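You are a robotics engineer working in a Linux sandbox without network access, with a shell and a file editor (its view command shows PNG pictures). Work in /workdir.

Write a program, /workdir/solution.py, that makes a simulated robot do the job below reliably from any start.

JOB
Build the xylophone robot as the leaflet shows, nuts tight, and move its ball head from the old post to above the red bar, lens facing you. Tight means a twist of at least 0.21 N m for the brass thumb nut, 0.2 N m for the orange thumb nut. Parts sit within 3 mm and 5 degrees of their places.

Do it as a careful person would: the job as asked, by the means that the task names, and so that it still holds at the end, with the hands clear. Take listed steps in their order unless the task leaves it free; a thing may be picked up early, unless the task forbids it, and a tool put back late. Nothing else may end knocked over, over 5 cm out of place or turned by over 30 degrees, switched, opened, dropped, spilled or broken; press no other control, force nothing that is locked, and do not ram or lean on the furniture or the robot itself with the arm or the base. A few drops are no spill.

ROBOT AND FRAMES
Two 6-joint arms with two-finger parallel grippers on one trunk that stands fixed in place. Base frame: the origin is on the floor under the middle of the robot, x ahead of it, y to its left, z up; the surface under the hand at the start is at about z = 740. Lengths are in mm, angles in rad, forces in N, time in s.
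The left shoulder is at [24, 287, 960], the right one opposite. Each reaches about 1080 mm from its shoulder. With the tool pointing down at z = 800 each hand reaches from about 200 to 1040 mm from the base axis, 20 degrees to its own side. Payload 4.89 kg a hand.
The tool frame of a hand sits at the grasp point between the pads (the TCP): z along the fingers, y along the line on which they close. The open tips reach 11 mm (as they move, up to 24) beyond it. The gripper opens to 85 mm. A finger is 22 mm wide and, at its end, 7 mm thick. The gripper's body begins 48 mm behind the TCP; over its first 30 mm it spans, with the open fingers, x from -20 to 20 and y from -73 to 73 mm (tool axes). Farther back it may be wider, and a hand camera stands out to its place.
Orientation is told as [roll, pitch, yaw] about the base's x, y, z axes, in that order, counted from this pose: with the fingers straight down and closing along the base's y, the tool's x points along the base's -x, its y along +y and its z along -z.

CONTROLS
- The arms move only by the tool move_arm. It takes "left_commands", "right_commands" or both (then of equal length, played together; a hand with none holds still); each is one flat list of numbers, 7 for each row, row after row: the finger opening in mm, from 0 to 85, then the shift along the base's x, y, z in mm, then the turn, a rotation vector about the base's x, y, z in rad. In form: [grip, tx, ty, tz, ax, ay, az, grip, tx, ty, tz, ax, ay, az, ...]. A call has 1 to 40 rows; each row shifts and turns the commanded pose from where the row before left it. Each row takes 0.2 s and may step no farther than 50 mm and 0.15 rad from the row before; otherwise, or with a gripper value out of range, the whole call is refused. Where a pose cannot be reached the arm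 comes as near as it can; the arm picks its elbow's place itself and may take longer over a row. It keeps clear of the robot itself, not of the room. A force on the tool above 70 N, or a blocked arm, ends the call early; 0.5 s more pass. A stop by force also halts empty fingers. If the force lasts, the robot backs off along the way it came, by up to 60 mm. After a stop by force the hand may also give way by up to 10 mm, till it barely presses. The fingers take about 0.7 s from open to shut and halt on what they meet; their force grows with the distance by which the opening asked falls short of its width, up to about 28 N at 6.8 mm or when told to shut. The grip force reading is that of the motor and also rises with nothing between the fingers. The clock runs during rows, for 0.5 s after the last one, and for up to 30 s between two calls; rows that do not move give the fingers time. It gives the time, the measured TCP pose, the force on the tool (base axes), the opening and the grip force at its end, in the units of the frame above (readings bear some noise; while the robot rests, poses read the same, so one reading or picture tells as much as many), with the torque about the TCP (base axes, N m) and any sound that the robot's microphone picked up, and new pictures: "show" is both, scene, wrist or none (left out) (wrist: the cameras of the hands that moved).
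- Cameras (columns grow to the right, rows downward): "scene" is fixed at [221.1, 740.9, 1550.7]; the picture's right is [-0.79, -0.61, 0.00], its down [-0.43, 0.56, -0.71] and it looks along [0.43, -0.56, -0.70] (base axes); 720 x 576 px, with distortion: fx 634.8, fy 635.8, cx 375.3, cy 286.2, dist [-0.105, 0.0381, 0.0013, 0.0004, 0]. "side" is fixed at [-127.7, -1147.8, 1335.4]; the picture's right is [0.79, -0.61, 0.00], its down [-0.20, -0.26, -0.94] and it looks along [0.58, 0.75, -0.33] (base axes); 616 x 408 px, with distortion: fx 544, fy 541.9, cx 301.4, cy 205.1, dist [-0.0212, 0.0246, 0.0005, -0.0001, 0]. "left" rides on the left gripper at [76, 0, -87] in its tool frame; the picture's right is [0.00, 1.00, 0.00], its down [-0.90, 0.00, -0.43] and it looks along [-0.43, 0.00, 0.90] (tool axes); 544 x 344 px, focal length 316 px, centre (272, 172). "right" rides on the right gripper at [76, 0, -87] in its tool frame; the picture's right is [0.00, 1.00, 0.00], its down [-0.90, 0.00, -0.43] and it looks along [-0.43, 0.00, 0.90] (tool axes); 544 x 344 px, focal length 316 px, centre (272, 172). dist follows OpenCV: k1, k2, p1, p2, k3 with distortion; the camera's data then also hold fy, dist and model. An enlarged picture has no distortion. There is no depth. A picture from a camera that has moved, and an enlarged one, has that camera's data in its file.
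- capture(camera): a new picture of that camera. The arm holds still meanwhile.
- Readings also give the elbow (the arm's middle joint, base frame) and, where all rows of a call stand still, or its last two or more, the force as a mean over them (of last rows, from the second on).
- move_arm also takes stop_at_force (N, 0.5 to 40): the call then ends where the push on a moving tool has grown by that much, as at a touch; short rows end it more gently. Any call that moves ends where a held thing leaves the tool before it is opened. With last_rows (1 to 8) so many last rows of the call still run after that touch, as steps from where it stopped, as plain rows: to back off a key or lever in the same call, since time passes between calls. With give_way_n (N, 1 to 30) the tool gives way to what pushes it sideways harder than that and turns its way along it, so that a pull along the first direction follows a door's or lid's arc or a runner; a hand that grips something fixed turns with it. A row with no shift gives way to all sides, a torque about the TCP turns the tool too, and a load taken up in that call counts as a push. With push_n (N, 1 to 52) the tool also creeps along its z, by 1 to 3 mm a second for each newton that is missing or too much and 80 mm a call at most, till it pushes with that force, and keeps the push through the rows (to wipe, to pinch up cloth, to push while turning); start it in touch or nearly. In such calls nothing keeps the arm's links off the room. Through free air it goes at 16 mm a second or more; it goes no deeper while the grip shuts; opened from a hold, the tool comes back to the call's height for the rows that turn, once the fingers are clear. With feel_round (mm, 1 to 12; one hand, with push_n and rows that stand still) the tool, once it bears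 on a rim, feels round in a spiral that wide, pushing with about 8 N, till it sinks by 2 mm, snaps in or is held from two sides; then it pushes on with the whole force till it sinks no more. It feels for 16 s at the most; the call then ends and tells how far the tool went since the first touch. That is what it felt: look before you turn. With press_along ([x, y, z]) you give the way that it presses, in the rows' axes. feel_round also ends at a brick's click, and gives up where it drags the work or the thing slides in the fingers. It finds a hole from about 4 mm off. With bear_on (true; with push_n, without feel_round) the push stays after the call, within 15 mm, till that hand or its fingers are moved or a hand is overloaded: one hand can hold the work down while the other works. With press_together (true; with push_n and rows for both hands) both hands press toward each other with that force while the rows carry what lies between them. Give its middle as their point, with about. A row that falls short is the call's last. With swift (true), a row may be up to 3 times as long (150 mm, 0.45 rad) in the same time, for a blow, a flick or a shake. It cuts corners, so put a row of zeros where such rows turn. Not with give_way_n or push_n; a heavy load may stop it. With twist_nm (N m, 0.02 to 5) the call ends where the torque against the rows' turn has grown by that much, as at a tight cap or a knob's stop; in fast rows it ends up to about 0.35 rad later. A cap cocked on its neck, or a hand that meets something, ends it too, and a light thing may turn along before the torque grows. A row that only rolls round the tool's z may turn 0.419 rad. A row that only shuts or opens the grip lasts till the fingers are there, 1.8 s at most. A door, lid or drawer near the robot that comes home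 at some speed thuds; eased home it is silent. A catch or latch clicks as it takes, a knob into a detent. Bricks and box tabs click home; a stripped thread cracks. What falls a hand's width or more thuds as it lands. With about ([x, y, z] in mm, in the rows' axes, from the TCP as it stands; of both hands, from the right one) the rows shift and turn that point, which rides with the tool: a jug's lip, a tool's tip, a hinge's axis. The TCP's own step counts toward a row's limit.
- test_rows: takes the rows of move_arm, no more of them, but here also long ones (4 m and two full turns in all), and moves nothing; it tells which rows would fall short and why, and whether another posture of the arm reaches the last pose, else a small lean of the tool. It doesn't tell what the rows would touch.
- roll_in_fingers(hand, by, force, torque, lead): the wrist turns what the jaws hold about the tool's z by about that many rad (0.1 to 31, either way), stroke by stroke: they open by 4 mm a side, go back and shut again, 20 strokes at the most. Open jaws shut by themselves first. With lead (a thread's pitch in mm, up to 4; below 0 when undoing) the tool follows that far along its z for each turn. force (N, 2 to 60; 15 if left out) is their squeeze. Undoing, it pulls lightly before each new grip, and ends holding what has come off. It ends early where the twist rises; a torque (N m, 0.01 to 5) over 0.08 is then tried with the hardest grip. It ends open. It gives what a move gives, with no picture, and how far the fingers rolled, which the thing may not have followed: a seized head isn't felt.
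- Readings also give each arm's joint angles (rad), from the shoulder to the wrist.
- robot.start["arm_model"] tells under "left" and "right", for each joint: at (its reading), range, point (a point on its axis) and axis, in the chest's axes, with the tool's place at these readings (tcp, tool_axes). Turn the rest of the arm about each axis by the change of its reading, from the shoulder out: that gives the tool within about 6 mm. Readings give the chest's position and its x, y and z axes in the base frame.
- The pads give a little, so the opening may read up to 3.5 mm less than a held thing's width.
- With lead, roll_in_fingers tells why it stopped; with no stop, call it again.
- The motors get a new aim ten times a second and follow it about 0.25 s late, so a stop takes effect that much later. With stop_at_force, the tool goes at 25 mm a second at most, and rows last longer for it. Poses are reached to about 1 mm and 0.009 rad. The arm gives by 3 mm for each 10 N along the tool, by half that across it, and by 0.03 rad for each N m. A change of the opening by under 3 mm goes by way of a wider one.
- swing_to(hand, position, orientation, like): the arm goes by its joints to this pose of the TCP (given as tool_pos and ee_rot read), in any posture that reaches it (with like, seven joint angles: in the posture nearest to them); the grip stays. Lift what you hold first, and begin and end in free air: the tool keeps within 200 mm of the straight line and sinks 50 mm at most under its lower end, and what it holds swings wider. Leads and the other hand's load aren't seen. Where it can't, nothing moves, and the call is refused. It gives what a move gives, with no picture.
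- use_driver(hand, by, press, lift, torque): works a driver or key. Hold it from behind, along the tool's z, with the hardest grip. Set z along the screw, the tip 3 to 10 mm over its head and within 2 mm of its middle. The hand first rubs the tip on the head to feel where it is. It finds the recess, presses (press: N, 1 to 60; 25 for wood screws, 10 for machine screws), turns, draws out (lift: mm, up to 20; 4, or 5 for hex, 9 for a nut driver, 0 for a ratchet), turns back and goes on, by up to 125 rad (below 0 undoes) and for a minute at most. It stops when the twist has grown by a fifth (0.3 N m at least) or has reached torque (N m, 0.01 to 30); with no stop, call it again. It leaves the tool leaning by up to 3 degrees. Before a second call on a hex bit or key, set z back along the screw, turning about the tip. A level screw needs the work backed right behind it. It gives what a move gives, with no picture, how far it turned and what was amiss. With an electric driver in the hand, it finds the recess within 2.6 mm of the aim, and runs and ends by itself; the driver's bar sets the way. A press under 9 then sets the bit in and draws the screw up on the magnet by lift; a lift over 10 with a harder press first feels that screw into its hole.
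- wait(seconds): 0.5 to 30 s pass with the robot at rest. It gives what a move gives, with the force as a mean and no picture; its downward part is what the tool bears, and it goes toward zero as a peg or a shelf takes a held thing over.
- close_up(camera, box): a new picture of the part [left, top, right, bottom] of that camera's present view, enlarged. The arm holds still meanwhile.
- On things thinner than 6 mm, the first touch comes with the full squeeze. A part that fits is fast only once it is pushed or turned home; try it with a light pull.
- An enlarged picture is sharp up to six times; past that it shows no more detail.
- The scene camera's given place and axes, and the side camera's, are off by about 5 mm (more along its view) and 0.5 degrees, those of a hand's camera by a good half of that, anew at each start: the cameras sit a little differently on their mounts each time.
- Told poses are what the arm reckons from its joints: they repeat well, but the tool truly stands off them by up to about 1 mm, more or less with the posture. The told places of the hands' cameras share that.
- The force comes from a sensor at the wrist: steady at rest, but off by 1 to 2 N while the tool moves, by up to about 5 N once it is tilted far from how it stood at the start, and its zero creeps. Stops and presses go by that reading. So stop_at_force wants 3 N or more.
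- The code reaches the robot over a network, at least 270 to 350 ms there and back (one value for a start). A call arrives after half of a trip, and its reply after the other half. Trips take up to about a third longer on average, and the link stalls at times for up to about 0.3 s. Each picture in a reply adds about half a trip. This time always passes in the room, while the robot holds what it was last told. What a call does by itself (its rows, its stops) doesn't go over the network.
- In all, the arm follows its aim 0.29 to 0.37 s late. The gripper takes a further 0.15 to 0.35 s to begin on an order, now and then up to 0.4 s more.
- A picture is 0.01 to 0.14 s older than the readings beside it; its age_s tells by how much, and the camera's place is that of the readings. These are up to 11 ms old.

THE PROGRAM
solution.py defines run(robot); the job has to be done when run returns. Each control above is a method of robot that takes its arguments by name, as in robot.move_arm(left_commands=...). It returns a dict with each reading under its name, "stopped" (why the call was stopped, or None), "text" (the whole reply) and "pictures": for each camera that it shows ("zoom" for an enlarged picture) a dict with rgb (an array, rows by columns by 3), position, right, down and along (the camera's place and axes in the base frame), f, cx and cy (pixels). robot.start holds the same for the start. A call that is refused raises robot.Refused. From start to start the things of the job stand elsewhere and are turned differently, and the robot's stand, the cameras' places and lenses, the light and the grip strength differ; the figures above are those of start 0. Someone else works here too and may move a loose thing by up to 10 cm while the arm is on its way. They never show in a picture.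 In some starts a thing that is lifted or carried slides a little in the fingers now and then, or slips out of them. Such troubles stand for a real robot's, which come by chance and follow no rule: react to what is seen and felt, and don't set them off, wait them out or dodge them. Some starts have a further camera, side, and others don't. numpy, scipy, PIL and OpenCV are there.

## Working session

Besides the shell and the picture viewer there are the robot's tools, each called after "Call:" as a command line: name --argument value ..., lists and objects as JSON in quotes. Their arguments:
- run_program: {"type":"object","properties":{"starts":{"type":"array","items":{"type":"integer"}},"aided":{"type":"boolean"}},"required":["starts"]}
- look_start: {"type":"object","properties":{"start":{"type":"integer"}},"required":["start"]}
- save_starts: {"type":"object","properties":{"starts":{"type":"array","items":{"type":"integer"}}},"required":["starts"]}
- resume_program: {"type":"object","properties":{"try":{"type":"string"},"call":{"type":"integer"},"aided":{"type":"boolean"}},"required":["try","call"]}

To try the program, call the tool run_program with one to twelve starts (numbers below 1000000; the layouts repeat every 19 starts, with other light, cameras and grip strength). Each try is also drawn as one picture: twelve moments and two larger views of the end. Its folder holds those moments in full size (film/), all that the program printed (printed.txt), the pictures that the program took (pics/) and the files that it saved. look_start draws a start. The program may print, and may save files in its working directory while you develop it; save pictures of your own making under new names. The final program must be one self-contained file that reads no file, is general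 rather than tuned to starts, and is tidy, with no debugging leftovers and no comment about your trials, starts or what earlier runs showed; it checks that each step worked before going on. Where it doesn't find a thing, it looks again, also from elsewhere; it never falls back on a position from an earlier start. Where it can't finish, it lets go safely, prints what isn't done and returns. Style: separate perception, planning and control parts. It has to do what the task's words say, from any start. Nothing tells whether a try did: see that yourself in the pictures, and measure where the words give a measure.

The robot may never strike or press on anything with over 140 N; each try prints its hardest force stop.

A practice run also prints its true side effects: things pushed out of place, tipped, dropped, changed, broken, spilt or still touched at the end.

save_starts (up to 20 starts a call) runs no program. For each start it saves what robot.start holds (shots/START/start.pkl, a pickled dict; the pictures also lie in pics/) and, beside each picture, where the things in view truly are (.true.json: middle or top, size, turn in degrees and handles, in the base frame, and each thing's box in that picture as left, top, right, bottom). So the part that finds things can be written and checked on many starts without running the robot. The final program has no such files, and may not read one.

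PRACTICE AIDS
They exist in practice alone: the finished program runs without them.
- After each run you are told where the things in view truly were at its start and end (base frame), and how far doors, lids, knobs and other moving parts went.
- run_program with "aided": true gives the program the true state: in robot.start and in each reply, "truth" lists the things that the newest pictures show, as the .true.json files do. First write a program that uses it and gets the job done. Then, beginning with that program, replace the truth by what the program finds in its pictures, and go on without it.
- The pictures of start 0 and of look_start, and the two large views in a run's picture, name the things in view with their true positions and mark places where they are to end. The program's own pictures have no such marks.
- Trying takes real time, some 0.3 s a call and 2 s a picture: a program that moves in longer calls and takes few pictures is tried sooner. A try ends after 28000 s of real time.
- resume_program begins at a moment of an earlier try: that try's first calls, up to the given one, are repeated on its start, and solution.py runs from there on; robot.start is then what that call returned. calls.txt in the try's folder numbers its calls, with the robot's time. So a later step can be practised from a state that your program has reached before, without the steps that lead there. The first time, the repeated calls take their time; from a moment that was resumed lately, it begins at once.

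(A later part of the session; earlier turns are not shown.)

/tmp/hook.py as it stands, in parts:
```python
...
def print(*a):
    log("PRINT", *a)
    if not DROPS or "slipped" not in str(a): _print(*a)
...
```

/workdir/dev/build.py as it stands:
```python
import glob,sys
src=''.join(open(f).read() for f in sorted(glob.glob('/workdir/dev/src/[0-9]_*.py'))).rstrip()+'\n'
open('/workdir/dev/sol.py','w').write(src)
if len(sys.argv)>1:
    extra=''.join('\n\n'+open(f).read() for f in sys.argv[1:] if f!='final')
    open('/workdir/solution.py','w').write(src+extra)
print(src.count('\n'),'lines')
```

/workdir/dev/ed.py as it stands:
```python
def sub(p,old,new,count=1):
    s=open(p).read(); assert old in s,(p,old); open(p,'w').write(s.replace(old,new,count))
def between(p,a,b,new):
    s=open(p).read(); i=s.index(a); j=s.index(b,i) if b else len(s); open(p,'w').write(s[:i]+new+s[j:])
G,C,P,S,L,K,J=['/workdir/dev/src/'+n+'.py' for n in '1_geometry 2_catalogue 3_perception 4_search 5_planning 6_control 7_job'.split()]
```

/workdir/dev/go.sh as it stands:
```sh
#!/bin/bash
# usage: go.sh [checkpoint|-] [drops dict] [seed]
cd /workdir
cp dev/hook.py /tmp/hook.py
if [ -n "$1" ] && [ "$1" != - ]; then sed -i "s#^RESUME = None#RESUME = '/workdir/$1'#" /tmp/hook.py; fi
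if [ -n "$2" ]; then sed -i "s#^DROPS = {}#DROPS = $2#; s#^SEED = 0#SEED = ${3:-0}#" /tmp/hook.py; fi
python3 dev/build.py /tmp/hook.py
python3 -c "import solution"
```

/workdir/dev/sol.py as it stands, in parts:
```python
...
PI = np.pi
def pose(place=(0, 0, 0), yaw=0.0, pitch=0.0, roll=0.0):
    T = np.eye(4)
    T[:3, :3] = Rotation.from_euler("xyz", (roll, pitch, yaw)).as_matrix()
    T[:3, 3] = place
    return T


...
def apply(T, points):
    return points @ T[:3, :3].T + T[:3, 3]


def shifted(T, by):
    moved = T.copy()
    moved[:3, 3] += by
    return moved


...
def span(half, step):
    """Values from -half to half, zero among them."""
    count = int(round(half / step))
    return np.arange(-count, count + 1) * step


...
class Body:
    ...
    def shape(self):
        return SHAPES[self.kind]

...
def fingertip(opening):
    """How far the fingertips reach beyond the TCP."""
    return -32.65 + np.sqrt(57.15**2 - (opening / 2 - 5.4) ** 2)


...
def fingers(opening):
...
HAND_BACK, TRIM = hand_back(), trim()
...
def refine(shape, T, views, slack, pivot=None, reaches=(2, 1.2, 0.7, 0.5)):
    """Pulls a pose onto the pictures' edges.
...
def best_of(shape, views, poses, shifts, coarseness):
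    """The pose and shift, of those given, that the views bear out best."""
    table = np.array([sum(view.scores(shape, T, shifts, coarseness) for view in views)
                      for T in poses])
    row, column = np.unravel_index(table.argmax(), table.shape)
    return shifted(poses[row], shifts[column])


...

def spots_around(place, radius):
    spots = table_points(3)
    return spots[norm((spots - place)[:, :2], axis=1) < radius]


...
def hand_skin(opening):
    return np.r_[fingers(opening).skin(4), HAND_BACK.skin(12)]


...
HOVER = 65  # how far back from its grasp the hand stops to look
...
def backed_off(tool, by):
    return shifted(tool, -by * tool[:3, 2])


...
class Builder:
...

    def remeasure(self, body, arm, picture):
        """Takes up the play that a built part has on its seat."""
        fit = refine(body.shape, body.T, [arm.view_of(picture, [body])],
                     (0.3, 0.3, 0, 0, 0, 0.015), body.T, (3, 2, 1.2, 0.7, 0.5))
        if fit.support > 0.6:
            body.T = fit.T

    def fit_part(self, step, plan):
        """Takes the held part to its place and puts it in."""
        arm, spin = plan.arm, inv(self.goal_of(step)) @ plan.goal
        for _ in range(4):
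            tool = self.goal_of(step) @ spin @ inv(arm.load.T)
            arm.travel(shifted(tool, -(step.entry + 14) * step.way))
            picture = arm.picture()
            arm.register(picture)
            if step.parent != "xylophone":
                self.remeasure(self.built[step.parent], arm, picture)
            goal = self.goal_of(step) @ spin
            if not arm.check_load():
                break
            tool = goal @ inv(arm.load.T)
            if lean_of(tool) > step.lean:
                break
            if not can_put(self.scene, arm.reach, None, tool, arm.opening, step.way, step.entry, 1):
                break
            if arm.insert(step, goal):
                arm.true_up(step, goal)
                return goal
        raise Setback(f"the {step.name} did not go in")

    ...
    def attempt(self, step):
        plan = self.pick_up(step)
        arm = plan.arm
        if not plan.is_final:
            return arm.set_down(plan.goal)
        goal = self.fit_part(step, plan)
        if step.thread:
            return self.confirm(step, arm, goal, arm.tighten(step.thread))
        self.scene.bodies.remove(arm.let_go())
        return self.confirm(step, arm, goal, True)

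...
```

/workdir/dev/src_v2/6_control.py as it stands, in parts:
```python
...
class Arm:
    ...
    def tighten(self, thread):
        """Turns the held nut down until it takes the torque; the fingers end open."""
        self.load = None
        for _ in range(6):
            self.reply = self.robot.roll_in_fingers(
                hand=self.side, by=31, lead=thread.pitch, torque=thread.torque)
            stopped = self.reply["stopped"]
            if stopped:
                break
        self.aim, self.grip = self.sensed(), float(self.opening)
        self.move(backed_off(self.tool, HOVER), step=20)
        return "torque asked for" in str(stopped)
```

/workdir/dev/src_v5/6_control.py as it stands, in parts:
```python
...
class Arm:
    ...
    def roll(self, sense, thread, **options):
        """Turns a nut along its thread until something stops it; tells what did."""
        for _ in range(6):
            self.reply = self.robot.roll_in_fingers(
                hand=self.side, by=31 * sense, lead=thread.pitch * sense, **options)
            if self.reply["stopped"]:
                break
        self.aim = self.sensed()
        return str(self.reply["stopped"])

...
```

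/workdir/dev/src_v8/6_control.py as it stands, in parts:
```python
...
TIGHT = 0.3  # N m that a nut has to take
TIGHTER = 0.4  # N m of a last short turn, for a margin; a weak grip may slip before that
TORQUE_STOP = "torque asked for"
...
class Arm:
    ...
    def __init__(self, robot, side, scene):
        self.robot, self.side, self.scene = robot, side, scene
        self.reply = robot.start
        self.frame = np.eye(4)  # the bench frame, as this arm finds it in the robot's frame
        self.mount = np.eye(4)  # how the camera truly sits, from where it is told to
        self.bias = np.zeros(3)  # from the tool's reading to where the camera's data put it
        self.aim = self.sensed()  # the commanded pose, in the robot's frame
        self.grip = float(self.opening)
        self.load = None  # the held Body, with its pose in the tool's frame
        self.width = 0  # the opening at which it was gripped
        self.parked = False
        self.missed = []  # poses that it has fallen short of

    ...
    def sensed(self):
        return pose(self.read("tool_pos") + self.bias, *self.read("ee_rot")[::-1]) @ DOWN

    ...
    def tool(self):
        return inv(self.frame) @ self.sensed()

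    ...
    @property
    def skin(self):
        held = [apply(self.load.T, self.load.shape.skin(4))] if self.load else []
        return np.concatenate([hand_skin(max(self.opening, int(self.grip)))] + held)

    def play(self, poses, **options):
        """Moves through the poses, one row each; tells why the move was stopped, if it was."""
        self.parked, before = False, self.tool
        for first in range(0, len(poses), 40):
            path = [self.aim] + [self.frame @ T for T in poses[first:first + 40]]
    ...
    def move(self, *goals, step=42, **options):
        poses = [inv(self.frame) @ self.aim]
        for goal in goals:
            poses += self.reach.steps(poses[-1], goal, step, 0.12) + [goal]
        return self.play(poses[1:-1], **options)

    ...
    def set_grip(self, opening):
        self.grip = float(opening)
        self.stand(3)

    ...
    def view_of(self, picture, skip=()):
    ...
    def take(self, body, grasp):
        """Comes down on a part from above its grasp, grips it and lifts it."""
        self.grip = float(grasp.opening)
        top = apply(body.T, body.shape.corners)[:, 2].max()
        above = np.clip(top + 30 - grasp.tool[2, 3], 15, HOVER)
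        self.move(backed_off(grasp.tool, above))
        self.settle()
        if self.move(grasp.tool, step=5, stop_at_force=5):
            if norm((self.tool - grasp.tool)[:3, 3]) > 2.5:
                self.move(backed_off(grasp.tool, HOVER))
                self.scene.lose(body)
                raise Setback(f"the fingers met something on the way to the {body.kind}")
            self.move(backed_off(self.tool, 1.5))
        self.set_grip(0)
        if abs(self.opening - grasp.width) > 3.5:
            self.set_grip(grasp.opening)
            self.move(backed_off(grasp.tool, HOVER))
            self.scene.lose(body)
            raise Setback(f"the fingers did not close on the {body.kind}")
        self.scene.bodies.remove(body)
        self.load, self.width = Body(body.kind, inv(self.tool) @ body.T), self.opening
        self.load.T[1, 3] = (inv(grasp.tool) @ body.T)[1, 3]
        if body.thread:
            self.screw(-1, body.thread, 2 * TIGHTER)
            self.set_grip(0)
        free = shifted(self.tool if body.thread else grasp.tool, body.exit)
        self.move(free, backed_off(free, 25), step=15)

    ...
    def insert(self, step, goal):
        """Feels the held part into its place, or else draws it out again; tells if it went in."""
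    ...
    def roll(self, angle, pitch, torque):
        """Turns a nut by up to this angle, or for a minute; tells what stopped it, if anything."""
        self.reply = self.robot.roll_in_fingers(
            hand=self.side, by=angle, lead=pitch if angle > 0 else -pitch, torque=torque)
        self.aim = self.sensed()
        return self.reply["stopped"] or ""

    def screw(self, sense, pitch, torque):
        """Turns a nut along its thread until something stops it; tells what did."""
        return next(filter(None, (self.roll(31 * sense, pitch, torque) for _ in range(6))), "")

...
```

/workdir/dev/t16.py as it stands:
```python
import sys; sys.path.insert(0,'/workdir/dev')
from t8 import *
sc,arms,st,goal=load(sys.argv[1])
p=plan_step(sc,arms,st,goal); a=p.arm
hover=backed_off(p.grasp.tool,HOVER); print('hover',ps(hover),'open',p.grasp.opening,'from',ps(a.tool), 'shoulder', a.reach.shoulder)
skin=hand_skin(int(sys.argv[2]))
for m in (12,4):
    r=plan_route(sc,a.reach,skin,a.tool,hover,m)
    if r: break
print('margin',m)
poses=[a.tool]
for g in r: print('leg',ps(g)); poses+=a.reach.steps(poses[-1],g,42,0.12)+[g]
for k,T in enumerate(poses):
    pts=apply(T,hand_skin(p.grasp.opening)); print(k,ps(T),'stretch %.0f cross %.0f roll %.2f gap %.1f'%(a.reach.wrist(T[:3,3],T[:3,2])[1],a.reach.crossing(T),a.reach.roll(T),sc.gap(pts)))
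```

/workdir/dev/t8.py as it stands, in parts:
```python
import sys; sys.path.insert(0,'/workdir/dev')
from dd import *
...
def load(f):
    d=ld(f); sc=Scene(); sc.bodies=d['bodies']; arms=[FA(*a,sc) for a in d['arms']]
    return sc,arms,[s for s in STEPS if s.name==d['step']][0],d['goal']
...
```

Call:
resume_program --try "044_start1033" --call 325 --aided true

```text
start 1033: the program ran to its end; ended at 1111 s after 34 calls; force stops 0; side effects: none; picture: runs/045_start1033/film.png
truly, at the start (base frame, mm): neck column middle [735.0, -435.0, 767.0], turned -78.0 degrees; lower neck link middle [406.0, -51.0, 758.0], turned 168.0 degrees; upper neck link middle [573.0, -317.0, 758.0], turned 88.0 degrees; head collar middle [704.0, -222.0, 746.0], turned 161.0 degrees; ball head middle [740.0, -171.0, 832.0], turned 180.0 degrees; striker carriage middle [486.0, 461.0, 755.0], turned -140.0 degrees; striker solenoid middle [409.0, 67.0, 760.0], turned -83.0 degrees; striker mallet middle [526.0, 262.0, 757.0], turned -85.0 degrees; striker carriage middle [761.0, 358.0, 755.0], turned -67.0 degrees; striker solenoid middle [751.0, 303.0, 760.0], turned 81.0 degrees; striker mallet middle [520.0, 324.0, 757.0], turned -85.0 degrees; striker carriage middle [379.0, 241.0, 755.0], turned -25.0 degrees; striker solenoid middle [799.0, 71.0, 760.0], turned -153.0 degrees; striker mallet middle [514.0, 385.0, 757.0], turned -85.0 degrees; brass thumb nut middle [843.0, -204.0, 747.0], turned 84.0 degrees; orange thumb nut middle [374.0, -114.0, 747.0], turned 145.0 degrees
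truly, at the end (base frame, mm): neck column middle [736.0, -67.0, 807.0], turned -63.0 degrees; lower neck link middle [706.0, -96.0, 853.0], turned -136.0 degrees; upper neck link middle [646.0, -96.0, 865.0], turned 134.0 degrees; head collar middle [704.0, -222.0, 746.0], turned 161.0 degrees; ball head middle [740.0, -171.0, 832.0], turned 180.0 degrees; striker carriage middle [739.0, 99.0, 795.0], turned -90.0 degrees; striker solenoid middle [755.0, 164.0, 815.0], turned -69.0 degrees; striker mallet middle [676.0, 33.0, 801.0], turned -91.0 degrees; striker carriage middle [739.0, 33.0, 795.0], turned -90.0 degrees; striker solenoid middle [755.0, 33.0, 815.0], turned 64.0 degrees; striker mallet middle [676.0, 99.0, 801.0], turned -90.0 degrees; striker carriage middle [739.0, 165.0, 795.0], turned -90.0 degrees; striker solenoid middle [756.0, 100.0, 815.0], turned -166.0 degrees; striker mallet middle [676.0, 165.0, 801.0], turned -91.0 degrees; brass thumb nut middle [736.0, -66.0, 854.0], turned 27.0 degrees; orange thumb nut middle [676.0, -126.0, 866.0], turned 107.0 degrees
9.6] None 2.67 [('lower ', [706.0, -96.0, 853.0], -136.0, 0), ('upper ', [644.0, -95.0, 862.0], 134.0, 8), ('orange', [676.0, -126.0, 871.0], 41.0, 0)]
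3 [676.0, -126.3, 889.2] None 2.67 [('lower ', [706.0, -96.0, 853.0], -136.0, 0), ('upper ', [644.0, -94.0, 862.0], 134.0, 8), ('orange', [676.0, -126.0, 871.0], -111.0, 0)]
4 [676.0, -126.2, 888.4] None 2.67 [('lower ', [706.0, -96.0, 853.0], -136.0, 0), ('upper ', [644.0, -94.0, 862.0], 134.0, 8), ('orange', [676.0, -126.0, 870.0], 95.0, 0)]
5 [676.0, -125.8, 888.0] None 2.67 [('lower ', [706.0, -96.0, 853.0], -136.0, 0), ('upper ', [645.0, -94.0, 862.0], 134.0, 8), ('orange', [676.0, -126.0, 870.0], -53.0, 0)]
6 [676.2, -126.2, 887.4] None 2.67 [('lower ', [706.0, -96.0, 853.0], -136.0, 0), ('upper ', [645.0, -95.0, 862.0], 134.0, 7), ('orange', [676.0, -126.0, 869.0], 153.0, 0)]
7 [674.9, -126.1, 887.0] None 2.67 [('lower ', [706.0, -96.0, 853.0], -136.0, 0), ('upper ', [645.0, -95.0, 862.0], 134.0, 6), ('orange', [676.0, -126.0, 869.0], 5.0, 0)]
8 [676.3, -126.4, 886.5] None 2.67 [('lower ', [706.0, -96.0, 853.0], -136.0, 0), ('upper ', [645.0, -95.0, 863.0], 134.0, 5), ('orange', [676.0, -126.0, 869.0], -150.0, 0)]
9 [675.8, -126.6, 886.5] None 2.67 [('lower ', [706.0, -96.0, 853.0], -136.0, 0), ('upper ', [645.0, -95.0, 863.0], 134.0, 4), ('orange', [676.0, -126.0, 868.0], 56.0, 0)]
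10 [675.8, -126.7, 886.3] None 2.67 [('lower ', [706.0, -96.0, 853.0], -136.0, 0), ('upper ', [646.0, -95.0, 864.0], 134.0, 3), ('orange', [676.0, -126.0, 868.0], -98.0, 0)]
11 [675.8, -126.4, 885.3] None 2.67 [('lower ', [706.0, -96.0, 853.0], -136.0, 0), ('upper ', [646.0, -95.0, 864.0], 134.0, 2), ('orange', [676.0, -126.0, 867.0], 109.0, 0)]
12 [675.6, -126.2, 884.4] None 2.67 [('lower ', [706.0, -96.0, 853.0], -136.0, 0), ('upper ', [646.0, -95.0, 865.0], 134.0, 1), ('orange', [676.0, -126.0, 867.0], -38.0, 0)]
13 [675.8, -126.8, 883.2] None 2.67 [('lower ', [706.0, -96.0, 853.0], -136.0, 0), ('upper ', [646.0, -95.0, 865.0], 134.0, 0), ('orange', [676.0, -126.0, 866.0], 167.0, 0)]
14 [677.7, -124.2, 883.0] the twist at the wrist rose to the torque asked for 1.204 [('lower ', [706.0, -96.0, 853.0], -136.0, 0), ('upper ', [646.0, -96.0, 865.0], 134.0, 0), ('orange', [676.0, -126.0, 866.0], 112.0, 0)]
top [677.8, -124.2, 882.9] the twist at the wrist rose to the torque asked for 0.0 [('lower ', [706.0, -96.0, 853.0], -136.0, 0), ('upper ', [646.0, -96.0, 865.0], 134.0, 0), ('orange', [676.0, -126.0, 866.0], 107.0, 0)]
```

```bash
cd /workdir; cat > solution.py <<'EOF'
def run(robot):
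    def show(tag, r0):
        r = robot.capture(camera="scene")
        t = r.get("truth")
        t = t.get("things", t) if isinstance(t, dict) else t
        items = [x for x in t if isinstance(x, dict) and ('upper' in x['name'] or 'orange' in x['name'])]
        print(tag, r0.get("left_tool_pos"), r0.get("stopped"), r0.get("fingers rolled"), [(x['name'][:6], x['centre'], x.get('yaw'), x.get('tilt')) for x in items])
    r = robot.roll_in_fingers(hand="left", by=31, lead=1.0, torque=0.3); show(0, r)
    for k in range(4):
        r = robot.roll_in_fingers(hand="left", by=31, lead=1.0, torque=0.3)
        show(k + 1, r)
        if r["stopped"]: break
    r = robot.roll_in_fingers(hand="left", by=1, lead=1.0, torque=0.4)
    show("top", r)
EOF
```

```text
(no output)
```

Call:
resume_program --try "044_start1033" --call 325 --aided true

```text
start 1033: the program ran to its end; ended at 963 s after 8 calls; force stops 0; side effects: none; picture: runs/046_start1033/film.png
truly, at the start (base frame, mm): neck column middle [735.0, -435.0, 767.0], turned -78.0 degrees; lower neck link middle [406.0, -51.0, 758.0], turned 168.0 degrees; upper neck link middle [573.0, -317.0, 758.0], turned 88.0 degrees; head collar middle [704.0, -222.0, 746.0], turned 161.0 degrees; ball head middle [740.0, -171.0, 832.0], turned 180.0 degrees; striker carriage middle [486.0, 461.0, 755.0], turned -140.0 degrees; striker solenoid middle [409.0, 67.0, 760.0], turned -83.0 degrees; striker mallet middle [526.0, 262.0, 757.0], turned -85.0 degrees; striker carriage middle [761.0, 358.0, 755.0], turned -67.0 degrees; striker solenoid middle [751.0, 303.0, 760.0], turned 81.0 degrees; striker mallet middle [520.0, 324.0, 757.0], turned -85.0 degrees; striker carriage middle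 [379.0, 241.0, 755.0], turned -25.0 degrees; striker solenoid middle [799.0, 71.0, 760.0], turned -153.0 degrees; striker mallet middle [514.0, 385.0, 757.0], turned -85.0 degrees; brass thumb nut middle [843.0, -204.0, 747.0], turned 84.0 degrees; orange thumb nut middle [374.0, -114.0, 747.0], turned 145.0 degrees
truly, at the end (base frame, mm): neck column middle [736.0, -67.0, 807.0], turned -63.0 degrees; lower neck link middle [706.0, -96.0, 853.0], turned -136.0 degrees; upper neck link middle [647.0, -94.0, 865.0], turned 132.0 degrees; head collar middle [704.0, -222.0, 746.0], turned 161.0 degrees; ball head middle [740.0, -171.0, 832.0], turned 180.0 degrees; striker carriage middle [739.0, 99.0, 795.0], turned -90.0 degrees; striker solenoid middle [755.0, 164.0, 815.0], turned -69.0 degrees; striker mallet middle [676.0, 33.0, 801.0], turned -91.0 degrees; striker carriage middle [739.0, 33.0, 795.0], turned -90.0 degrees; striker solenoid middle [755.0, 33.0, 815.0], turned 64.0 degrees; striker mallet middle [676.0, 99.0, 801.0], turned -90.0 degrees; striker carriage middle [739.0, 165.0, 795.0], turned -90.0 degrees; striker solenoid middle [756.0, 100.0, 815.0], turned -166.0 degrees; striker mallet middle [676.0, 165.0, 801.0], turned -91.0 degrees; brass thumb nut middle [736.0, -66.0, 854.0], turned 26.0 degrees; orange thumb nut middle [676.0, -126.0, 866.0], turned 105.0 degrees
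0 [675.5, -126.2, 886.8] None 18.675 [('upper ', [645.0, -95.0, 862.0], 134.0, 7), ('orange', [676.0, -126.0, 869.0], 151.0, 0)]
1 [674.8, -126.1, 883.2] None 15.708 [('upper ', [647.0, -94.0, 865.0], 132.0, 1), ('orange', [676.0, -126.0, 867.0], -29.0, 0)]
2 [675.6, -126.0, 882.6] the twist at the wrist rose to the torque asked for 3.526 [('upper ', [647.0, -94.0, 865.0], 132.0, 0), ('orange', [676.0, -126.0, 866.0], 110.0, 0)]
top [675.5, -125.8, 882.5] the twist at the wrist rose to the torque asked for 0.0 [('upper ', [647.0, -94.0, 865.0], 132.0, 0), ('orange', [676.0, -126.0, 866.0], 105.0, 0)]
```

```bash
cd /workdir; cat > /tmp/exp.py <<'EOF'
DZ = 2.5
def run(robot):
    def show(tag, r0):
        r = robot.capture(camera="scene")
        t = r.get("truth")
        t = t.get("things", t) if isinstance(t, dict) else t
        items = [x for x in t if isinstance(x, dict) and ('upper' in x['name'] or 'orange' in x['name'])]
        print(tag, r0.get("left_tool_pos"), r0.get("stopped"), r0.get("fingers rolled"), [(x['name'][:6], x['centre'], x.get('yaw'), x.get('tilt')) for x in items])
    robot.move_arm(left_commands=[33, 0, 0, 0, 0, 0, 0] * 3)
    r = robot.move_arm(left_commands=[33, 0, 0, DZ, 0, 0, 0]); show("up", r)
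    for k in range(5):
        r = robot.roll_in_fingers(hand="left", by=31, lead=1.0, torque=0.3)
        show(k + 1, r)
        if r["stopped"]: break
    r = robot.roll_in_fingers(hand="left", by=1, lead=1.0, torque=0.4)
    show("top", r)
EOF
cp /tmp/exp.py solution.py
```

```text
(no output)
```

Call:
resume_program --try "044_start1033" --call 325 --aided true

```text
start 1033: the program ran to its end; ended at 962 s after 11 calls; force stops 0; side effects: none; picture: runs/047_start1033/film.png
truly, at the start (base frame, mm): neck column middle [735.0, -435.0, 767.0], turned -78.0 degrees; lower neck link middle [406.0, -51.0, 758.0], turned 168.0 degrees; upper neck link middle [573.0, -317.0, 758.0], turned 88.0 degrees; head collar middle [704.0, -222.0, 746.0], turned 161.0 degrees; ball head middle [740.0, -171.0, 832.0], turned 180.0 degrees; striker carriage middle [486.0, 461.0, 755.0], turned -140.0 degrees; striker solenoid middle [409.0, 67.0, 760.0], turned -83.0 degrees; striker mallet middle [526.0, 262.0, 757.0], turned -85.0 degrees; striker carriage middle [761.0, 358.0, 755.0], turned -67.0 degrees; striker solenoid middle [751.0, 303.0, 760.0], turned 81.0 degrees; striker mallet middle [520.0, 324.0, 757.0], turned -85.0 degrees; striker carriage middle [379.0, 241.0, 755.0], turned -25.0 degrees; striker solenoid middle [799.0, 71.0, 760.0], turned -153.0 degrees; striker mallet middle [514.0, 385.0, 757.0], turned -85.0 degrees; brass thumb nut middle [843.0, -204.0, 747.0], turned 84.0 degrees; orange thumb nut middle [374.0, -114.0, 747.0], turned 145.0 degrees
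truly, at the end (base frame, mm): neck column middle [736.0, -67.0, 807.0], turned -63.0 degrees; lower neck link middle [706.0, -96.0, 853.0], turned -136.0 degrees; upper neck link middle [646.0, -96.0, 865.0], turned 134.0 degrees; head collar middle [704.0, -222.0, 746.0], turned 161.0 degrees; ball head middle [740.0, -171.0, 832.0], turned 180.0 degrees; striker carriage middle [739.0, 99.0, 795.0], turned -90.0 degrees; striker solenoid middle [755.0, 164.0, 815.0], turned -69.0 degrees; striker mallet middle [676.0, 33.0, 801.0], turned -91.0 degrees; striker carriage middle [739.0, 33.0, 795.0], turned -90.0 degrees; striker solenoid middle [755.0, 33.0, 815.0], turned 64.0 degrees; striker mallet middle [676.0, 99.0, 801.0], turned -90.0 degrees; striker carriage middle [739.0, 165.0, 795.0], turned -90.0 degrees; striker solenoid middle [756.0, 100.0, 815.0], turned -166.0 degrees; striker mallet middle [676.0, 165.0, 801.0], turned -91.0 degrees; brass thumb nut middle [736.0, -66.0, 854.0], turned 26.0 degrees; orange thumb nut middle [676.0, -126.0, 866.0], turned 106.0 degrees
up [676.8, -126.3, 891.7] None None [('upper ', [645.0, -95.0, 862.0], 134.0, 8), ('orange', [676.0, -126.0, 872.0], 139.0, 0)]
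1 [675.5, -126.4, 889.1] None 18.675 [('upper ', [645.0, -95.0, 862.0], 134.0, 7), ('orange', [676.0, -126.0, 869.0], 152.0, 0)]
2 [675.9, -126.3, 886.3] None 15.708 [('upper ', [646.0, -95.0, 865.0], 134.0, 1), ('orange', [676.0, -126.0, 867.0], -28.0, 0)]
3 [676.1, -126.2, 885.0] the twist at the wrist rose to the torque asked for 3.63 [('upper ', [646.0, -96.0, 865.0], 134.0, 0), ('orange', [676.0, -126.0, 866.0], 107.0, 0)]
top [676.1, -125.8, 884.8] None 0.995 [('upper ', [646.0, -96.0, 865.0], 134.0, 0), ('orange', [676.0, -126.0, 866.0], 106.0, 0)]
```

```bash
cd /workdir; sed 's/^DZ = 2.5/DZ = -1.0/' /tmp/exp.py > solution.py
```

```text
(no output)
```

Call:
resume_program --try "044_start1033" --call 325 --aided true

```text
start 1033: the program ran to its end; ended at 968 s after 11 calls; force stops 0; side effects: none; picture: runs/048_start1033/film.png
truly, at the start (base frame, mm): neck column middle [735.0, -435.0, 767.0], turned -78.0 degrees; lower neck link middle [406.0, -51.0, 758.0], turned 168.0 degrees; upper neck link middle [573.0, -317.0, 758.0], turned 88.0 degrees; head collar middle [704.0, -222.0, 746.0], turned 161.0 degrees; ball head middle [740.0, -171.0, 832.0], turned 180.0 degrees; striker carriage middle [486.0, 461.0, 755.0], turned -140.0 degrees; striker solenoid middle [409.0, 67.0, 760.0], turned -83.0 degrees; striker mallet middle [526.0, 262.0, 757.0], turned -85.0 degrees; striker carriage middle [761.0, 358.0, 755.0], turned -67.0 degrees; striker solenoid middle [751.0, 303.0, 760.0], turned 81.0 degrees; striker mallet middle [520.0, 324.0, 757.0], turned -85.0 degrees; striker carriage middle [379.0, 241.0, 755.0], turned -25.0 degrees; striker solenoid middle [799.0, 71.0, 760.0], turned -153.0 degrees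; striker mallet middle [514.0, 385.0, 757.0], turned -85.0 degrees; brass thumb nut middle [843.0, -204.0, 747.0], turned 84.0 degrees; orange thumb nut middle [374.0, -114.0, 747.0], turned 145.0 degrees
truly, at the end (base frame, mm): neck column middle [736.0, -67.0, 807.0], turned -63.0 degrees; lower neck link middle [706.0, -96.0, 853.0], turned -136.0 degrees; upper neck link middle [647.0, -95.0, 865.0], turned 132.0 degrees; head collar middle [704.0, -222.0, 746.0], turned 161.0 degrees; ball head middle [740.0, -171.0, 832.0], turned 180.0 degrees; striker carriage middle [739.0, 99.0, 795.0], turned -90.0 degrees; striker solenoid middle [755.0, 164.0, 815.0], turned -69.0 degrees; striker mallet middle [676.0, 33.0, 801.0], turned -91.0 degrees; striker carriage middle [739.0, 33.0, 795.0], turned -90.0 degrees; striker solenoid middle [755.0, 33.0, 815.0], turned 64.0 degrees; striker mallet middle [676.0, 99.0, 801.0], turned -90.0 degrees; striker carriage middle [739.0, 165.0, 795.0], turned -90.0 degrees; striker solenoid middle [756.0, 100.0, 815.0], turned -166.0 degrees; striker mallet middle [676.0, 165.0, 801.0], turned -91.0 degrees; brass thumb nut middle [736.0, -66.0, 854.0], turned 26.0 degrees; orange thumb nut middle [676.0, -126.0, 866.0], turned 105.0 degrees
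up [676.8, -126.3, 888.5] None None [('upper ', [645.0, -95.0, 862.0], 134.0, 8), ('orange', [676.0, -126.0, 872.0], 139.0, 0)]
1 [676.4, -126.4, 886.0] None 18.675 [('upper ', [645.0, -95.0, 862.0], 134.0, 6), ('orange', [676.0, -126.0, 869.0], 152.0, 0)]
2 [675.5, -126.2, 883.3] None 15.708 [('upper ', [647.0, -94.0, 865.0], 132.0, 1), ('orange', [676.0, -126.0, 867.0], -27.0, 0)]
3 [675.8, -126.2, 882.8] the twist at the wrist rose to the torque asked for 3.526 [('upper ', [647.0, -95.0, 865.0], 132.0, 0), ('orange', [676.0, -126.0, 866.0], 112.0, 0)]
top [675.8, -126.2, 882.5] the twist at the wrist rose to the torque asked for 0.087 [('upper ', [647.0, -95.0, 865.0], 132.0, 0), ('orange', [676.0, -126.0, 866.0], 105.0, 0)]
```

```bash
cd /workdir; for d in runs/040_* runs/044_*; do echo "$d $(grep -E "roll_in_fingers.*'torque': 0.4" $d/log.txt | sed -E "s/.*fingers (left|right).*'lead': ([0-9.]+).*pos \[[^,]*,[^,]*, ([0-9.]+)\].*stop: (.{9}).*/\1 \2 z\3 \4 |/" | tr '\n' ' ')"; done
```

```text
runs/040_start1003 right 1.25 z873.8 the twist | right 1.0 z887.8 the twist | 
runs/040_start1010 right 1.25 z876.6 the twist | right 1.0 z889.6 the twist | 
runs/040_start1011 right 1.25 z876.3 the twist | right 1.0 z888.4 the twist | 
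runs/040_start1012 right 1.25 z874.9 the twist | right 1.0 z889.1 the twist | 
runs/040_start1013 right 1.25 z874.5 the twist | right 1.0 z889.1 the twist | 
runs/040_start1014 right 1.25 z874.9 the twist | left 1.0 z889.0 the twist | 
runs/040_start1022 right 1.25 z876.2 the twist | right 1.0 z889.1 the twist | 
runs/040_start1041 right 1.25 z875.1 None hear | right 1.0 z888.1 the twist | 
runs/044_start1026 right 1.25 z876.3 the twist | right 1.0 z887.5 None hear | 
runs/044_start1027 right 1.25 z876.6 None hear | right 1.0 z889.0 the twist | 
runs/044_start1028 right 1.25 z874.6 None hear | left 1.0 z887.9 None hear | 
runs/044_start1029 right 1.25 z875.4 the twist | right 1.0 z887.3 the twist | 
runs/044_start1030 right 1.25 z874.8 the twist | right 1.0 z885.5 the twist | 
runs/044_start1031 right 1.25 z878.5 the twist | right 1.0 z889.6 the twist | 
runs/044_start1032 right 1.25 z875.8 the twist | right 1.0 z888.0 the twist | 
runs/044_start1033 right 1.25 z873.9 None hear | left 1.0 z882.8 the twist | 
runs/044_start1034 right 1.25 z877.8 the twist | right 1.0 z890.7 the twist | 
runs/044_start1035 right 1.25 z876.8 the twist | right 1.0 z888.1 the twist | 
```

```bash
cd /workdir; for r in 1034 1030 1028; do awk '/STEP orange/,/STEP collar/' runs/044_start$r/log.txt | grep -v ROLL | cut -c1-190; done
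```

```text
[276] STEP orange nut cpu 66 t 722.2
[278]  take right orange nut [-327.98  -47.03    0.  ] rpy[ 0.    0.   -0.85] sure 0.83 cost 4.2 w 25.5 open 39 lean 0.00
[280]    move_arm right {'stop_at_force': 5} t 730.9 pos [457.0, -213.6, 768.2] F [-0.5, -0.5, 0.1] w 39.1 stop: None heard: None
[282]   held [-0.08  0.   27.38] rpy[-179.84    0.16  135.2 ] w 24.4
[284]    remeasure lower link [-0.8   0.51  0.  ] rpy[ 0.    0.   -0.63]
[285]    fit_in_hand orange nut sup 0.86 seen 128 d [ 0.04 -0.41  1.18] [ 0.16 -0.13  0.02]
[285]  insert goal [-59.73 -59.14 118.1 ] rpy[ 0.  0. 45.] base [ 725.08 -225.35  858.77]
[287]    move_arm right {'stop_at_force': 4} t 743.5 pos [725.0, -225.8, 893.2] F [-0.6, -0.3, 2.0] w 24.4 stop: stopped in row 5 (right hand): the force on the tool changed by as much as wa
[288]    move_arm right {'push_n': 9, 'give_way_n': 1.5} t 746.1 pos [724.9, -225.8, 893.1] F [-0.1, 1.7, 8.6] w 24.4 stop: None heard: None
[290]    fit_in_hand orange nut sup 0.90 seen 127 d [-0.04  0.01  0.1 ] [ 0.04 -0.22  0.01]
[290]   inserted True off [-0.39 -0.08  5.89] rpy[-0.07  0.14  0.48] F [0.9 2.4 4.8]
[291]    roll_in_fingers right {'hand': 'right', 'by': 31, 'lead': 1.0, 'torque': 0.3} t 814.6 pos [725.2, -226.0, 891.1] F [-0.7, -0.5, -0.1] w 37.2 stop: None heard: None
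[292]    roll_in_fingers right {'hand': 'right', 'by': 31, 'lead': 1.0, 'torque': 0.3} t 877.6 pos [725.1, -226.0, 889.7] F [-0.2, -0.4, 0.1] w 36.0 stop: None heard: None
[293]    roll_in_fingers right {'hand': 'right', 'by': 31, 'lead': 1.0, 'torque': 0.3} t 922.5 pos [725.0, -225.7, 890.5] F [-0.8, -0.4, 0.3] w 36.0 stop: the twist at the wrist rose to the 
[294]    roll_in_fingers right {'hand': 'right', 'by': 1, 'lead': 1.0, 'torque': 0.4} t 935.2 pos [725.1, -225.7, 890.7] F [-0.4, -0.6, -0.1] w 37.2 stop: the twist at the wrist rose to the 
[297]    fit_in_place orange nut sup 0.96 seen 163 d [-0.26  0.27  1.11] rpy[0. 0. 0.]
[297] STEP collar cpu 68 t 937.0
[285] STEP orange nut cpu 87 t 735.8
[287]  take right orange nut [-289.07 -177.15    0.  ] rpy[ 0.    0.   -0.31] sure 0.83 cost 3.2 w 25.5 open 39 lean 0.00
[289]    move_arm right {'stop_at_force': 5} t 744.9 pos [495.9, -244.0, 766.4] F [-0.6, -0.5, 0.1] w 39.6 stop: None heard: None
[291]   held [ 0.06  0.   26.81] rpy[-179.76    0.08  135.12] w 25.3
[293]    remeasure lower link [-0.81  0.44  0.  ] rpy[ 0.    0.   -0.61]
[294]    fit_in_hand orange nut sup 0.95 seen 141 d [-0.32 -0.03  0.58] [ 0.04 -0.16 -0.04]
[294]  insert goal [-59.75 -59.1  118.1 ] rpy[ 0.  0. 60.] base [ 725.73 -124.99  857.31]
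[296]    move_arm right {'stop_at_force': 4} t 757.5 pos [724.6, -125.0, 891.2] F [-0.4, -0.2, 1.7] w 25.3 stop: stopped in row 5 (right hand): the force on the tool changed by as much as wa
[297]    move_arm right {'push_n': 9, 'give_way_n': 1.5} t 760.1 pos [724.6, -125.0, 891.1] F [-1.7, -0.8, 9.2] w 25.3 stop: None heard: None
[299]    fit_in_hand orange nut sup 0.93 seen 144 d [-0.01  0.01  0.02] [ 0.05 -0.1  -0.01]
[299]   inserted True off [-0.13 -0.12  6.56] rpy[-0.13  0.09  0.07] F [-0.9  0.1  5.8]
[300]    roll_in_fingers right {'hand': 'right', 'by': 31, 'lead': 1.0, 'torque': 0.3} t 829.4 pos [725.1, -125.2, 888.8] F [-0.8, -0.1, -0.4] w 38.5 stop: None heard: None
[301]    roll_in_fingers right {'hand': 'right', 'by': 31, 'lead': 1.0, 'torque': 0.3} t 895.0 pos [725.5, -125.2, 886.2] F [-1.0, -0.6, 0.1] w 36.3 stop: None heard: None
[302]    roll_in_fingers right {'hand': 'right', 'by': 31, 'lead': 1.0, 'torque': 0.3} t 930.3 pos [725.2, -125.3, 885.6] F [-0.3, 0.1, 0.2] w 37.2 stop: the twist at the wrist rose to the t
[303]    roll_in_fingers right {'hand': 'right', 'by': 1, 'lead': 1.0, 'torque': 0.4} t 943.1 pos [725.3, -125.3, 885.5] F [-0.3, -0.3, -0.1] w 37.2 stop: the twist at the wrist rose to the 
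[306]    fit_in_place orange nut sup 0.97 seen 162 d [-0.18  0.52  1.27] rpy[ 0.  0. -0.]
[306] STEP collar cpu 90 t 944.9
[298] STEP orange nut cpu 61 t 736.9
[301]  take left orange nut [-260.53  -33.71    0.  ] rpy[0.   0.   0.21] sure 0.83 cost 1.8 w 25.5 open 39 lean 0.00
[303]    move_arm left {'stop_at_force': 5} t 752.2 pos [476.1, 0.0, 767.1] F [-0.3, 0.5, 0.1] w 38.8 stop: None heard: None
[305]   held [ 0.06  0.   26.69] rpy[-180.     -0.11  179.96] w 26.0
[307]    register [-0.4  -0.58  0.12]
[307]    remeasure lower link [-0.52  0.53  0.  ] rpy[ 0.   0.  -0.7]
[308]    fit_in_hand orange nut sup 0.96 seen 163 d [ 0.19  0.1  -0.12] [ 0.22 -0.21 -0.02]
[308]  insert goal [-59.99 -59.27 118.1 ] rpy[  0.   0. -15.] base [675.95 -25.29 857.62]
[310]    move_arm left {'stop_at_force': 4} t 764.3 pos [676.1, -25.4, 891.6] F [-0.1, 0.6, 0.7] w 26.0 stop: stopped in row 5 (left hand): the force on the tool changed by as much as was as
[311]    move_arm left {'push_n': 9, 'give_way_n': 1.5} t 766.9 pos [676.0, -25.3, 891.5] F [-0.9, -1.1, 9.9] w 26.0 stop: None heard: None
[313]    fit_in_hand orange nut sup 0.97 seen 163 d [ 0.29 -0.02 -0.08] [-0.1  -0.26 -0.01]
[313]   inserted True off [-0.53  0.08  7.38] rpy[-0.11 -0.24  0.1 ] F [ 0.8 -1.7  4.2]
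[314]    roll_in_fingers left {'hand': 'left', 'by': 31, 'lead': 1.0, 'torque': 0.3} t 835.3 pos [676.0, -25.3, 889.3] F [-0.4, 0.3, 0.0] w 40.0 stop: None heard: None
[315]    roll_in_fingers left {'hand': 'left', 'by': 31, 'lead': 1.0, 'torque': 0.3} t 899.3 pos [675.6, -25.2, 888.3] F [-0.5, 0.3, 0.0] w 38.8 stop: None heard: None
[316]    roll_in_fingers left {'hand': 'left', 'by': 31, 'lead': 1.0, 'torque': 0.3} t 937.1 pos [675.6, -25.3, 888.2] F [-1.2, 0.3, -0.4] w 39.6 stop: the twist at the wrist rose to the tor
[317]    roll_in_fingers left {'hand': 'left', 'by': 1, 'lead': 1.0, 'torque': 0.4} t 954.0 pos [675.7, -25.4, 887.9] F [-1.0, 0.1, 0.2] w 36.4 stop: None heard: None
[318]    roll_in_fingers left {'hand': 'left', 'by': 31, 'lead': 1.0, 'torque': 0.3} t 969.5 pos [675.6, -25.2, 888.0] F [-0.8, 0.6, 0.2] w 38.4 stop: the twist at the wrist rose to the torq
[321]    fit_in_place orange nut sup 0.97 seen 161 d [-0.79  0.47  1.84] rpy[ 0.  0. -0.]
[325]    fit_in_place orange nut sup 0.94 seen 340 d [-0.61  0.35  0.87] rpy[ 0.  0. -0.]
[325] STEP collar cpu 64 t 974.5
```

```bash
cd /workdir; cat > /tmp/e1.py <<'EOF'
import sys; sys.path.insert(0,'/workdir/dev')
from ed import *
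sub(K,'''    def skin(self):
        held = [apply(self.load.T, self.load.shape.skin(4))] if self.load else []
        return np.concatenate([hand_skin(max(self.opening, int(self.grip)))] + held)
''','''    def skin(self):
        """Points on the load, and on the hand at each opening that it is about to pass."""
        if self.load:
            return np.r_[hand_skin(self.opening), apply(self.load.T, self.load.shape.skin(4))]
        count = int(abs(self.grip - self.opening) / 20) + 2
        openings = set(np.linspace(self.opening, self.grip, count).astype(int).tolist())
        return np.concatenate([HAND_BACK.skin(12), *(fingers(o).skin(4) for o in openings)])
''')
between(K,'''    def screw(self, sense, pitch, torque):''','',
'''    def unscrew(self, pitch):
        """Turns a nut off its thread, and ends holding it."""
        any(self.roll(-31, pitch, 2 * TIGHTER) for _ in range(6))
        self.set_grip(0)

    def tighten(self, pitch, seat):
        """Turns the held nut down to the seat's height and leaves it; tells whether it is tight.

        The fingertips are kept well above the nut's foot, or they would drag the link round.
        """
        foot, self.load = (self.tool @ self.load.T)[2, 3], None
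        for angle in [2.5] + [8] * 12:
            stopped = self.roll(angle, pitch, TIGHT)
            if stopped:
                break
            foot = max(seat, foot - pitch * self.reply["fingers rolled"] / (2 * PI))
            rise = foot + 4.5 + fingertip(self.width) - self.tool[2, 3]
            self.move(shifted(self.tool, rise * Z))
        if TORQUE_STOP in stopped and TORQUE_STOP not in self.roll(1, pitch, TIGHTER):
            stopped = self.roll(8, pitch, TIGHT)
        self.move(backed_off(self.tool, HOVER), step=20)
        return TORQUE_STOP in stopped
''')
sub(K,'''        self.aim = self.sensed()
        return self.reply["stopped"] or ""''','''        self.aim, self.grip = self.sensed(), float(self.opening)
        return self.reply["stopped"] or ""''')
sub(K,'''            self.screw(-1, body.thread, 2 * TIGHTER)
            self.set_grip(0)
''','''            self.unscrew(body.thread)
''')
sub(J,"arm.tighten(step.thread))","arm.tighten(step.thread, goal[2, 3]))")
between(J,'''    def remeasure(self, body, arm, picture):''','''    def fit_part(''','''    def remeasure(self, body, arm, picture):
        """Takes up the play that a built part has on its seat."""
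        fit = fit_within_play(body, arm.view_of(picture, [body]))
        if fit.support > 0.6:
            body.T = fit.T

''')
sub(S,'''def spots_around(''','''def fit_within_play(body, view):
    """Fits a built part anew, which may have shifted or turned a little on its seat."""
    poses = [body.T @ pose(yaw=yaw) for yaw in span(0.1, 0.01)]
    same, turned_on = (
        refine(body.shape, T, [view], (0.3, 0.3, 0, 0, 0, 0.015), T, (3, 2, 1.2, 0.7, 0.5))
        for T in (body.T, best_of(body.shape, [view], poses, np.zeros((1, 3)), 1)))
    return turned_on if turned_on.support > same.support + 0.1 else same


def spots_around(''')
EOF
python3 /tmp/e1.py; sed -n '/def roll/,$p' dev/src/6_control.py; python3 dev/build.py; cat dev/t8.py
```

```text
    def roll(self, angle, pitch, torque):
        """Turns a nut by up to this angle, or for a minute; tells what stopped it, if anything."""
        self.reply = self.robot.roll_in_fingers(
            hand=self.side, by=angle, lead=pitch if angle > 0 else -pitch, torque=torque)
        self.aim, self.grip = self.sensed(), float(self.opening)
        return self.reply["stopped"] or ""

    def unscrew(self, pitch):
        """Turns a nut off its thread, and ends holding it."""
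        any(self.roll(-31, pitch, 2 * TIGHTER) for _ in range(6))
        self.set_grip(0)

    def tighten(self, pitch, seat):
        """Turns the held nut down to the seat's height and leaves it; tells whether it is tight.

        The fingertips are kept well above the nut's foot, or they would drag the link round.
        """
        foot, self.load = (self.tool @ self.load.T)[2, 3], None
        for angle in [2.5] + [8] * 12:
            stopped = self.roll(angle, pitch, TIGHT)
            if stopped:
                break
            foot = max(seat, foot - pitch * self.reply["fingers rolled"] / (2 * PI))
            rise = foot + 4.5 + fingertip(self.width) - self.tool[2, 3]
            self.move(shifted(self.tool, rise * Z))
        if TORQUE_STOP in stopped and TORQUE_STOP not in self.roll(1, pitch, TIGHTER):
            stopped = self.roll(8, pitch, TIGHT)
        self.move(backed_off(self.tool, HOVER), step=20)
        return TORQUE_STOP in stopped
2085 lines
import sys; sys.path.insert(0,'/workdir/dev')
from dd import *
class FA:
    def __init__(s,side,F,tool,sc):
        s.side=side; s.reach=Reach(side,apply(inv(F),np.array([60,420 if side=='left' else -420,960.])),sc,[]); s.tool=tool
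def load(f):
    d=ld(f); sc=Scene(); sc.bodies=d['bodies']; arms=[FA(*a,sc) for a in d['arms']]
    return sc,arms,[s for s in STEPS if s.name==d['step']][0],d['goal']
if __name__=='__main__':
  for f in [g for a in sys.argv[1:] for g in sorted(glob.glob(a))]:
    sc,arms,st,goal=load(f); t=time.time(); p=plan_step(sc,arms,st,goal)
    print(f[5:],st.name,[(ps(b.T),b.askew) for b in sc.loose(st.kind)],'->',None if p is None else f"{p.arm.side} final {p.is_final} cost {p.cost:.1f} w {p.grasp.width} lean {lean_of(p.grasp.tool):.2f} at {(inv(p.body.T)@p.grasp.tool)[:3,3]} goal {ps(p.goal)}",f'{time.time()-t:.0f}s',flush=True)
```

```bash
cd /workdir; cat > /tmp/e2.py <<'EOF'
import sys; sys.path.insert(0,'/workdir/dev')
from ed import *
sub(K,'''        any(self.roll(-31, pitch, 2 * TIGHTER) for _ in range(6))
''','''        for _ in range(6):
            if self.roll(-31, pitch, 2 * TIGHTER):
                break
''')
EOF
python3 /tmp/e2.py; python3 dev/build.py; sed -i 's/^skin=hand_skin(int(sys.argv\[2\]))/a.load=None; a.opening=int(sys.argv[2]); a.grip=float(p.grasp.opening); skin=Arm.skin.fget(a); print(len(skin)); t0=time.time()/; s/^print(.margin.,m)/print("margin",m,time.time()-t0)/' dev/t16.py; python3 dev/t16.py runs/044_start1029/d_0150_plan.pkl 85; dev/go.sh runs/044_start1033/ck_336.pkl
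```

```text
2087 lines
hover [67.9  45.6  94.24] rpy[ 180.      0.   -108.72] open 25 from [-307.22 -503.76  380.62] rpy[-179.89    0.17 -179.91] shoulder [-677.13 -301.64  220.8 ]
10589
margin 12 1.1644196510314941
leg [  4.45  16.03 380.62] rpy[ 180.      0.   -108.72]
leg [67.9  45.6  94.24] rpy[ 180.      0.   -108.72]
0 [-307.22 -503.76  380.62] rpy[-179.89    0.17 -179.91] stretch 501 cross -202 roll 0.82 gap 30.0
1 [-286.44 -469.11  380.62] rpy[-179.88    0.15 -173.67] stretch 503 cross -167 roll 0.83 gap 30.0
2 [-265.67 -434.46  380.62] rpy[-179.87    0.12 -167.4 ] stretch 508 cross -132 roll 0.84 gap 30.0
3 [-244.89 -399.81  380.62] rpy[-179.87    0.1  -161.22] stretch 515 cross -98 roll 0.86 gap 30.0
4 [-224.11 -365.15  380.62] rpy[-179.87    0.08 -155.22] stretch 524 cross -63 roll 0.87 gap 30.0
5 [-203.33 -330.5   380.62] rpy[-179.88    0.06 -149.47] stretch 536 cross -29 roll 0.88 gap 30.0
6 [-182.55 -295.85  380.62] rpy[-179.88    0.04 -144.02] stretch 550 cross 6 roll 0.89 gap 30.0
7 [-161.77 -261.19  380.62] rpy[-179.89    0.03 -138.89] stretch 566 cross 41 roll 0.90 gap 30.0
8 [-141.   -226.54  380.62] rpy[-179.91    0.02 -134.09] stretch 584 cross 75 roll 0.91 gap 30.0
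9 [-120.22 -191.89  380.62] rpy[-179.92    0.01 -129.63] stretch 604 cross 110 roll 0.92 gap 30.0
10 [ -99.44 -157.23  380.62] rpy[-179.93    0.   -125.48] stretch 626 cross 145 roll 0.93 gap 30.0
11 [ -78.66 -122.58  380.62] rpy[-179.94   -0.   -121.63] stretch 649 cross 179 roll 0.94 gap 30.0
12 [-57.88 -87.93 380.62] rpy[-179.96   -0.   -118.05] stretch 674 cross 214 roll 0.95 gap 30.0
13 [-37.1  -53.27 380.62] rpy[-179.97   -0.   -114.72] stretch 700 cross 248 roll 0.96 gap 30.0
14 [-16.32 -18.62 380.62] rpy[-179.99   -0.   -111.61] stretch 727 cross 283 roll 0.97 gap 30.0
15 [  4.45  16.03 380.62] rpy[ 180.      0.   -108.72] stretch 756 cross 318 roll 0.99 gap 30.0
16 [  4.45  16.03 380.62] rpy[ 180.      0.   -108.72] stretch 756 cross 318 roll 0.99 gap 30.0
17 [ 12.38  19.73 344.82] rpy[-180.      0.   -108.71] stretch 745 cross 321 roll 0.98 gap 30.0
18 [ 20.32  23.43 309.03] rpy[-180.     0.  -108.7] stretch 736 cross 325 roll 0.98 gap 30.0
19 [ 28.25  27.12 273.23] rpy[ 180.     0.  -108.7] stretch 729 cross 329 roll 0.98 gap 30.0
20 [ 36.18  30.82 237.43] rpy[-180.     0.  -108.7] stretch 723 cross 332 roll 0.98 gap 30.0
21 [ 44.11  34.52 201.63] rpy[-180.     0.  -108.7] stretch 720 cross 336 roll 0.98 gap 30.0
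22 [ 52.04  38.21 165.83] rpy[-180.     0.  -108.7] stretch 718 cross 340 roll 0.97 gap 30.0
23 [ 59.97  41.91 130.03] rpy[ 180.      0.   -108.71] stretch 718 cross 344 roll 0.97 gap 30.0
24 [67.9  45.6  94.24] rpy[-180.      0.   -108.72] stretch 720 cross 347 roll 0.97 gap 22.3
25 [67.9  45.6  94.24] rpy[ 180.      0.   -108.72] stretch 720 cross 347 roll 0.97 gap 22.3
2087 lines
```

Call:
resume_program --try "044_start1033" --call 336

```text
start 1033: the program ran to its end; ended at 1069 s after 44 calls; force stops 0; side effects: none; picture: runs/049_start1033/film.png
truly, at the start (base frame, mm): neck column middle [735.0, -435.0, 767.0], turned -78.0 degrees; lower neck link middle [406.0, -51.0, 758.0], turned 168.0 degrees; upper neck link middle [573.0, -317.0, 758.0], turned 88.0 degrees; head collar middle [704.0, -222.0, 746.0], turned 161.0 degrees; ball head middle [740.0, -171.0, 832.0], turned 180.0 degrees; striker carriage middle [486.0, 461.0, 755.0], turned -140.0 degrees; striker solenoid middle [409.0, 67.0, 760.0], turned -83.0 degrees; striker mallet middle [526.0, 262.0, 757.0], turned -85.0 degrees; striker carriage middle [761.0, 358.0, 755.0], turned -67.0 degrees; striker solenoid middle [751.0, 303.0, 760.0], turned 81.0 degrees; striker mallet middle [520.0, 324.0, 757.0], turned -85.0 degrees; striker carriage middle [379.0, 241.0, 755.0], turned -25.0 degrees; striker solenoid middle [799.0, 71.0, 760.0], turned -153.0 degrees; striker mallet middle [514.0, 385.0, 757.0], turned -85.0 degrees; brass thumb nut middle [843.0, -204.0, 747.0], turned 84.0 degrees; orange thumb nut middle [374.0, -114.0, 747.0], turned 145.0 degrees
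truly, at the end (base frame, mm): neck column middle [736.0, -67.0, 807.0], turned -63.0 degrees; lower neck link middle [706.0, -96.0, 853.0], turned -136.0 degrees; upper neck link middle [648.0, -94.0, 865.0], turned 131.0 degrees; head collar middle [620.0, -62.0, 865.0], turned 83.0 degrees; ball head middle [619.0, -62.0, 897.0], turned -90.0 degrees; striker carriage middle [739.0, 99.0, 795.0], turned -90.0 degrees; striker solenoid middle [755.0, 164.0, 815.0], turned -69.0 degrees; striker mallet middle [676.0, 33.0, 801.0], turned -91.0 degrees; striker carriage middle [739.0, 33.0, 795.0], turned -90.0 degrees; striker solenoid middle [755.0, 33.0, 815.0], turned 64.0 degrees; striker mallet middle [676.0, 99.0, 801.0], turned -90.0 degrees; striker carriage middle [739.0, 165.0, 795.0], turned -90.0 degrees; striker solenoid middle [756.0, 100.0, 815.0], turned -166.0 degrees; striker mallet middle [676.0, 165.0, 801.0], turned -91.0 degrees; brass thumb nut middle [736.0, -66.0, 854.0], turned 27.0 degrees; orange thumb nut middle [676.0, -126.0, 866.0], turned 107.0 degrees
the xylophone robot is built
```

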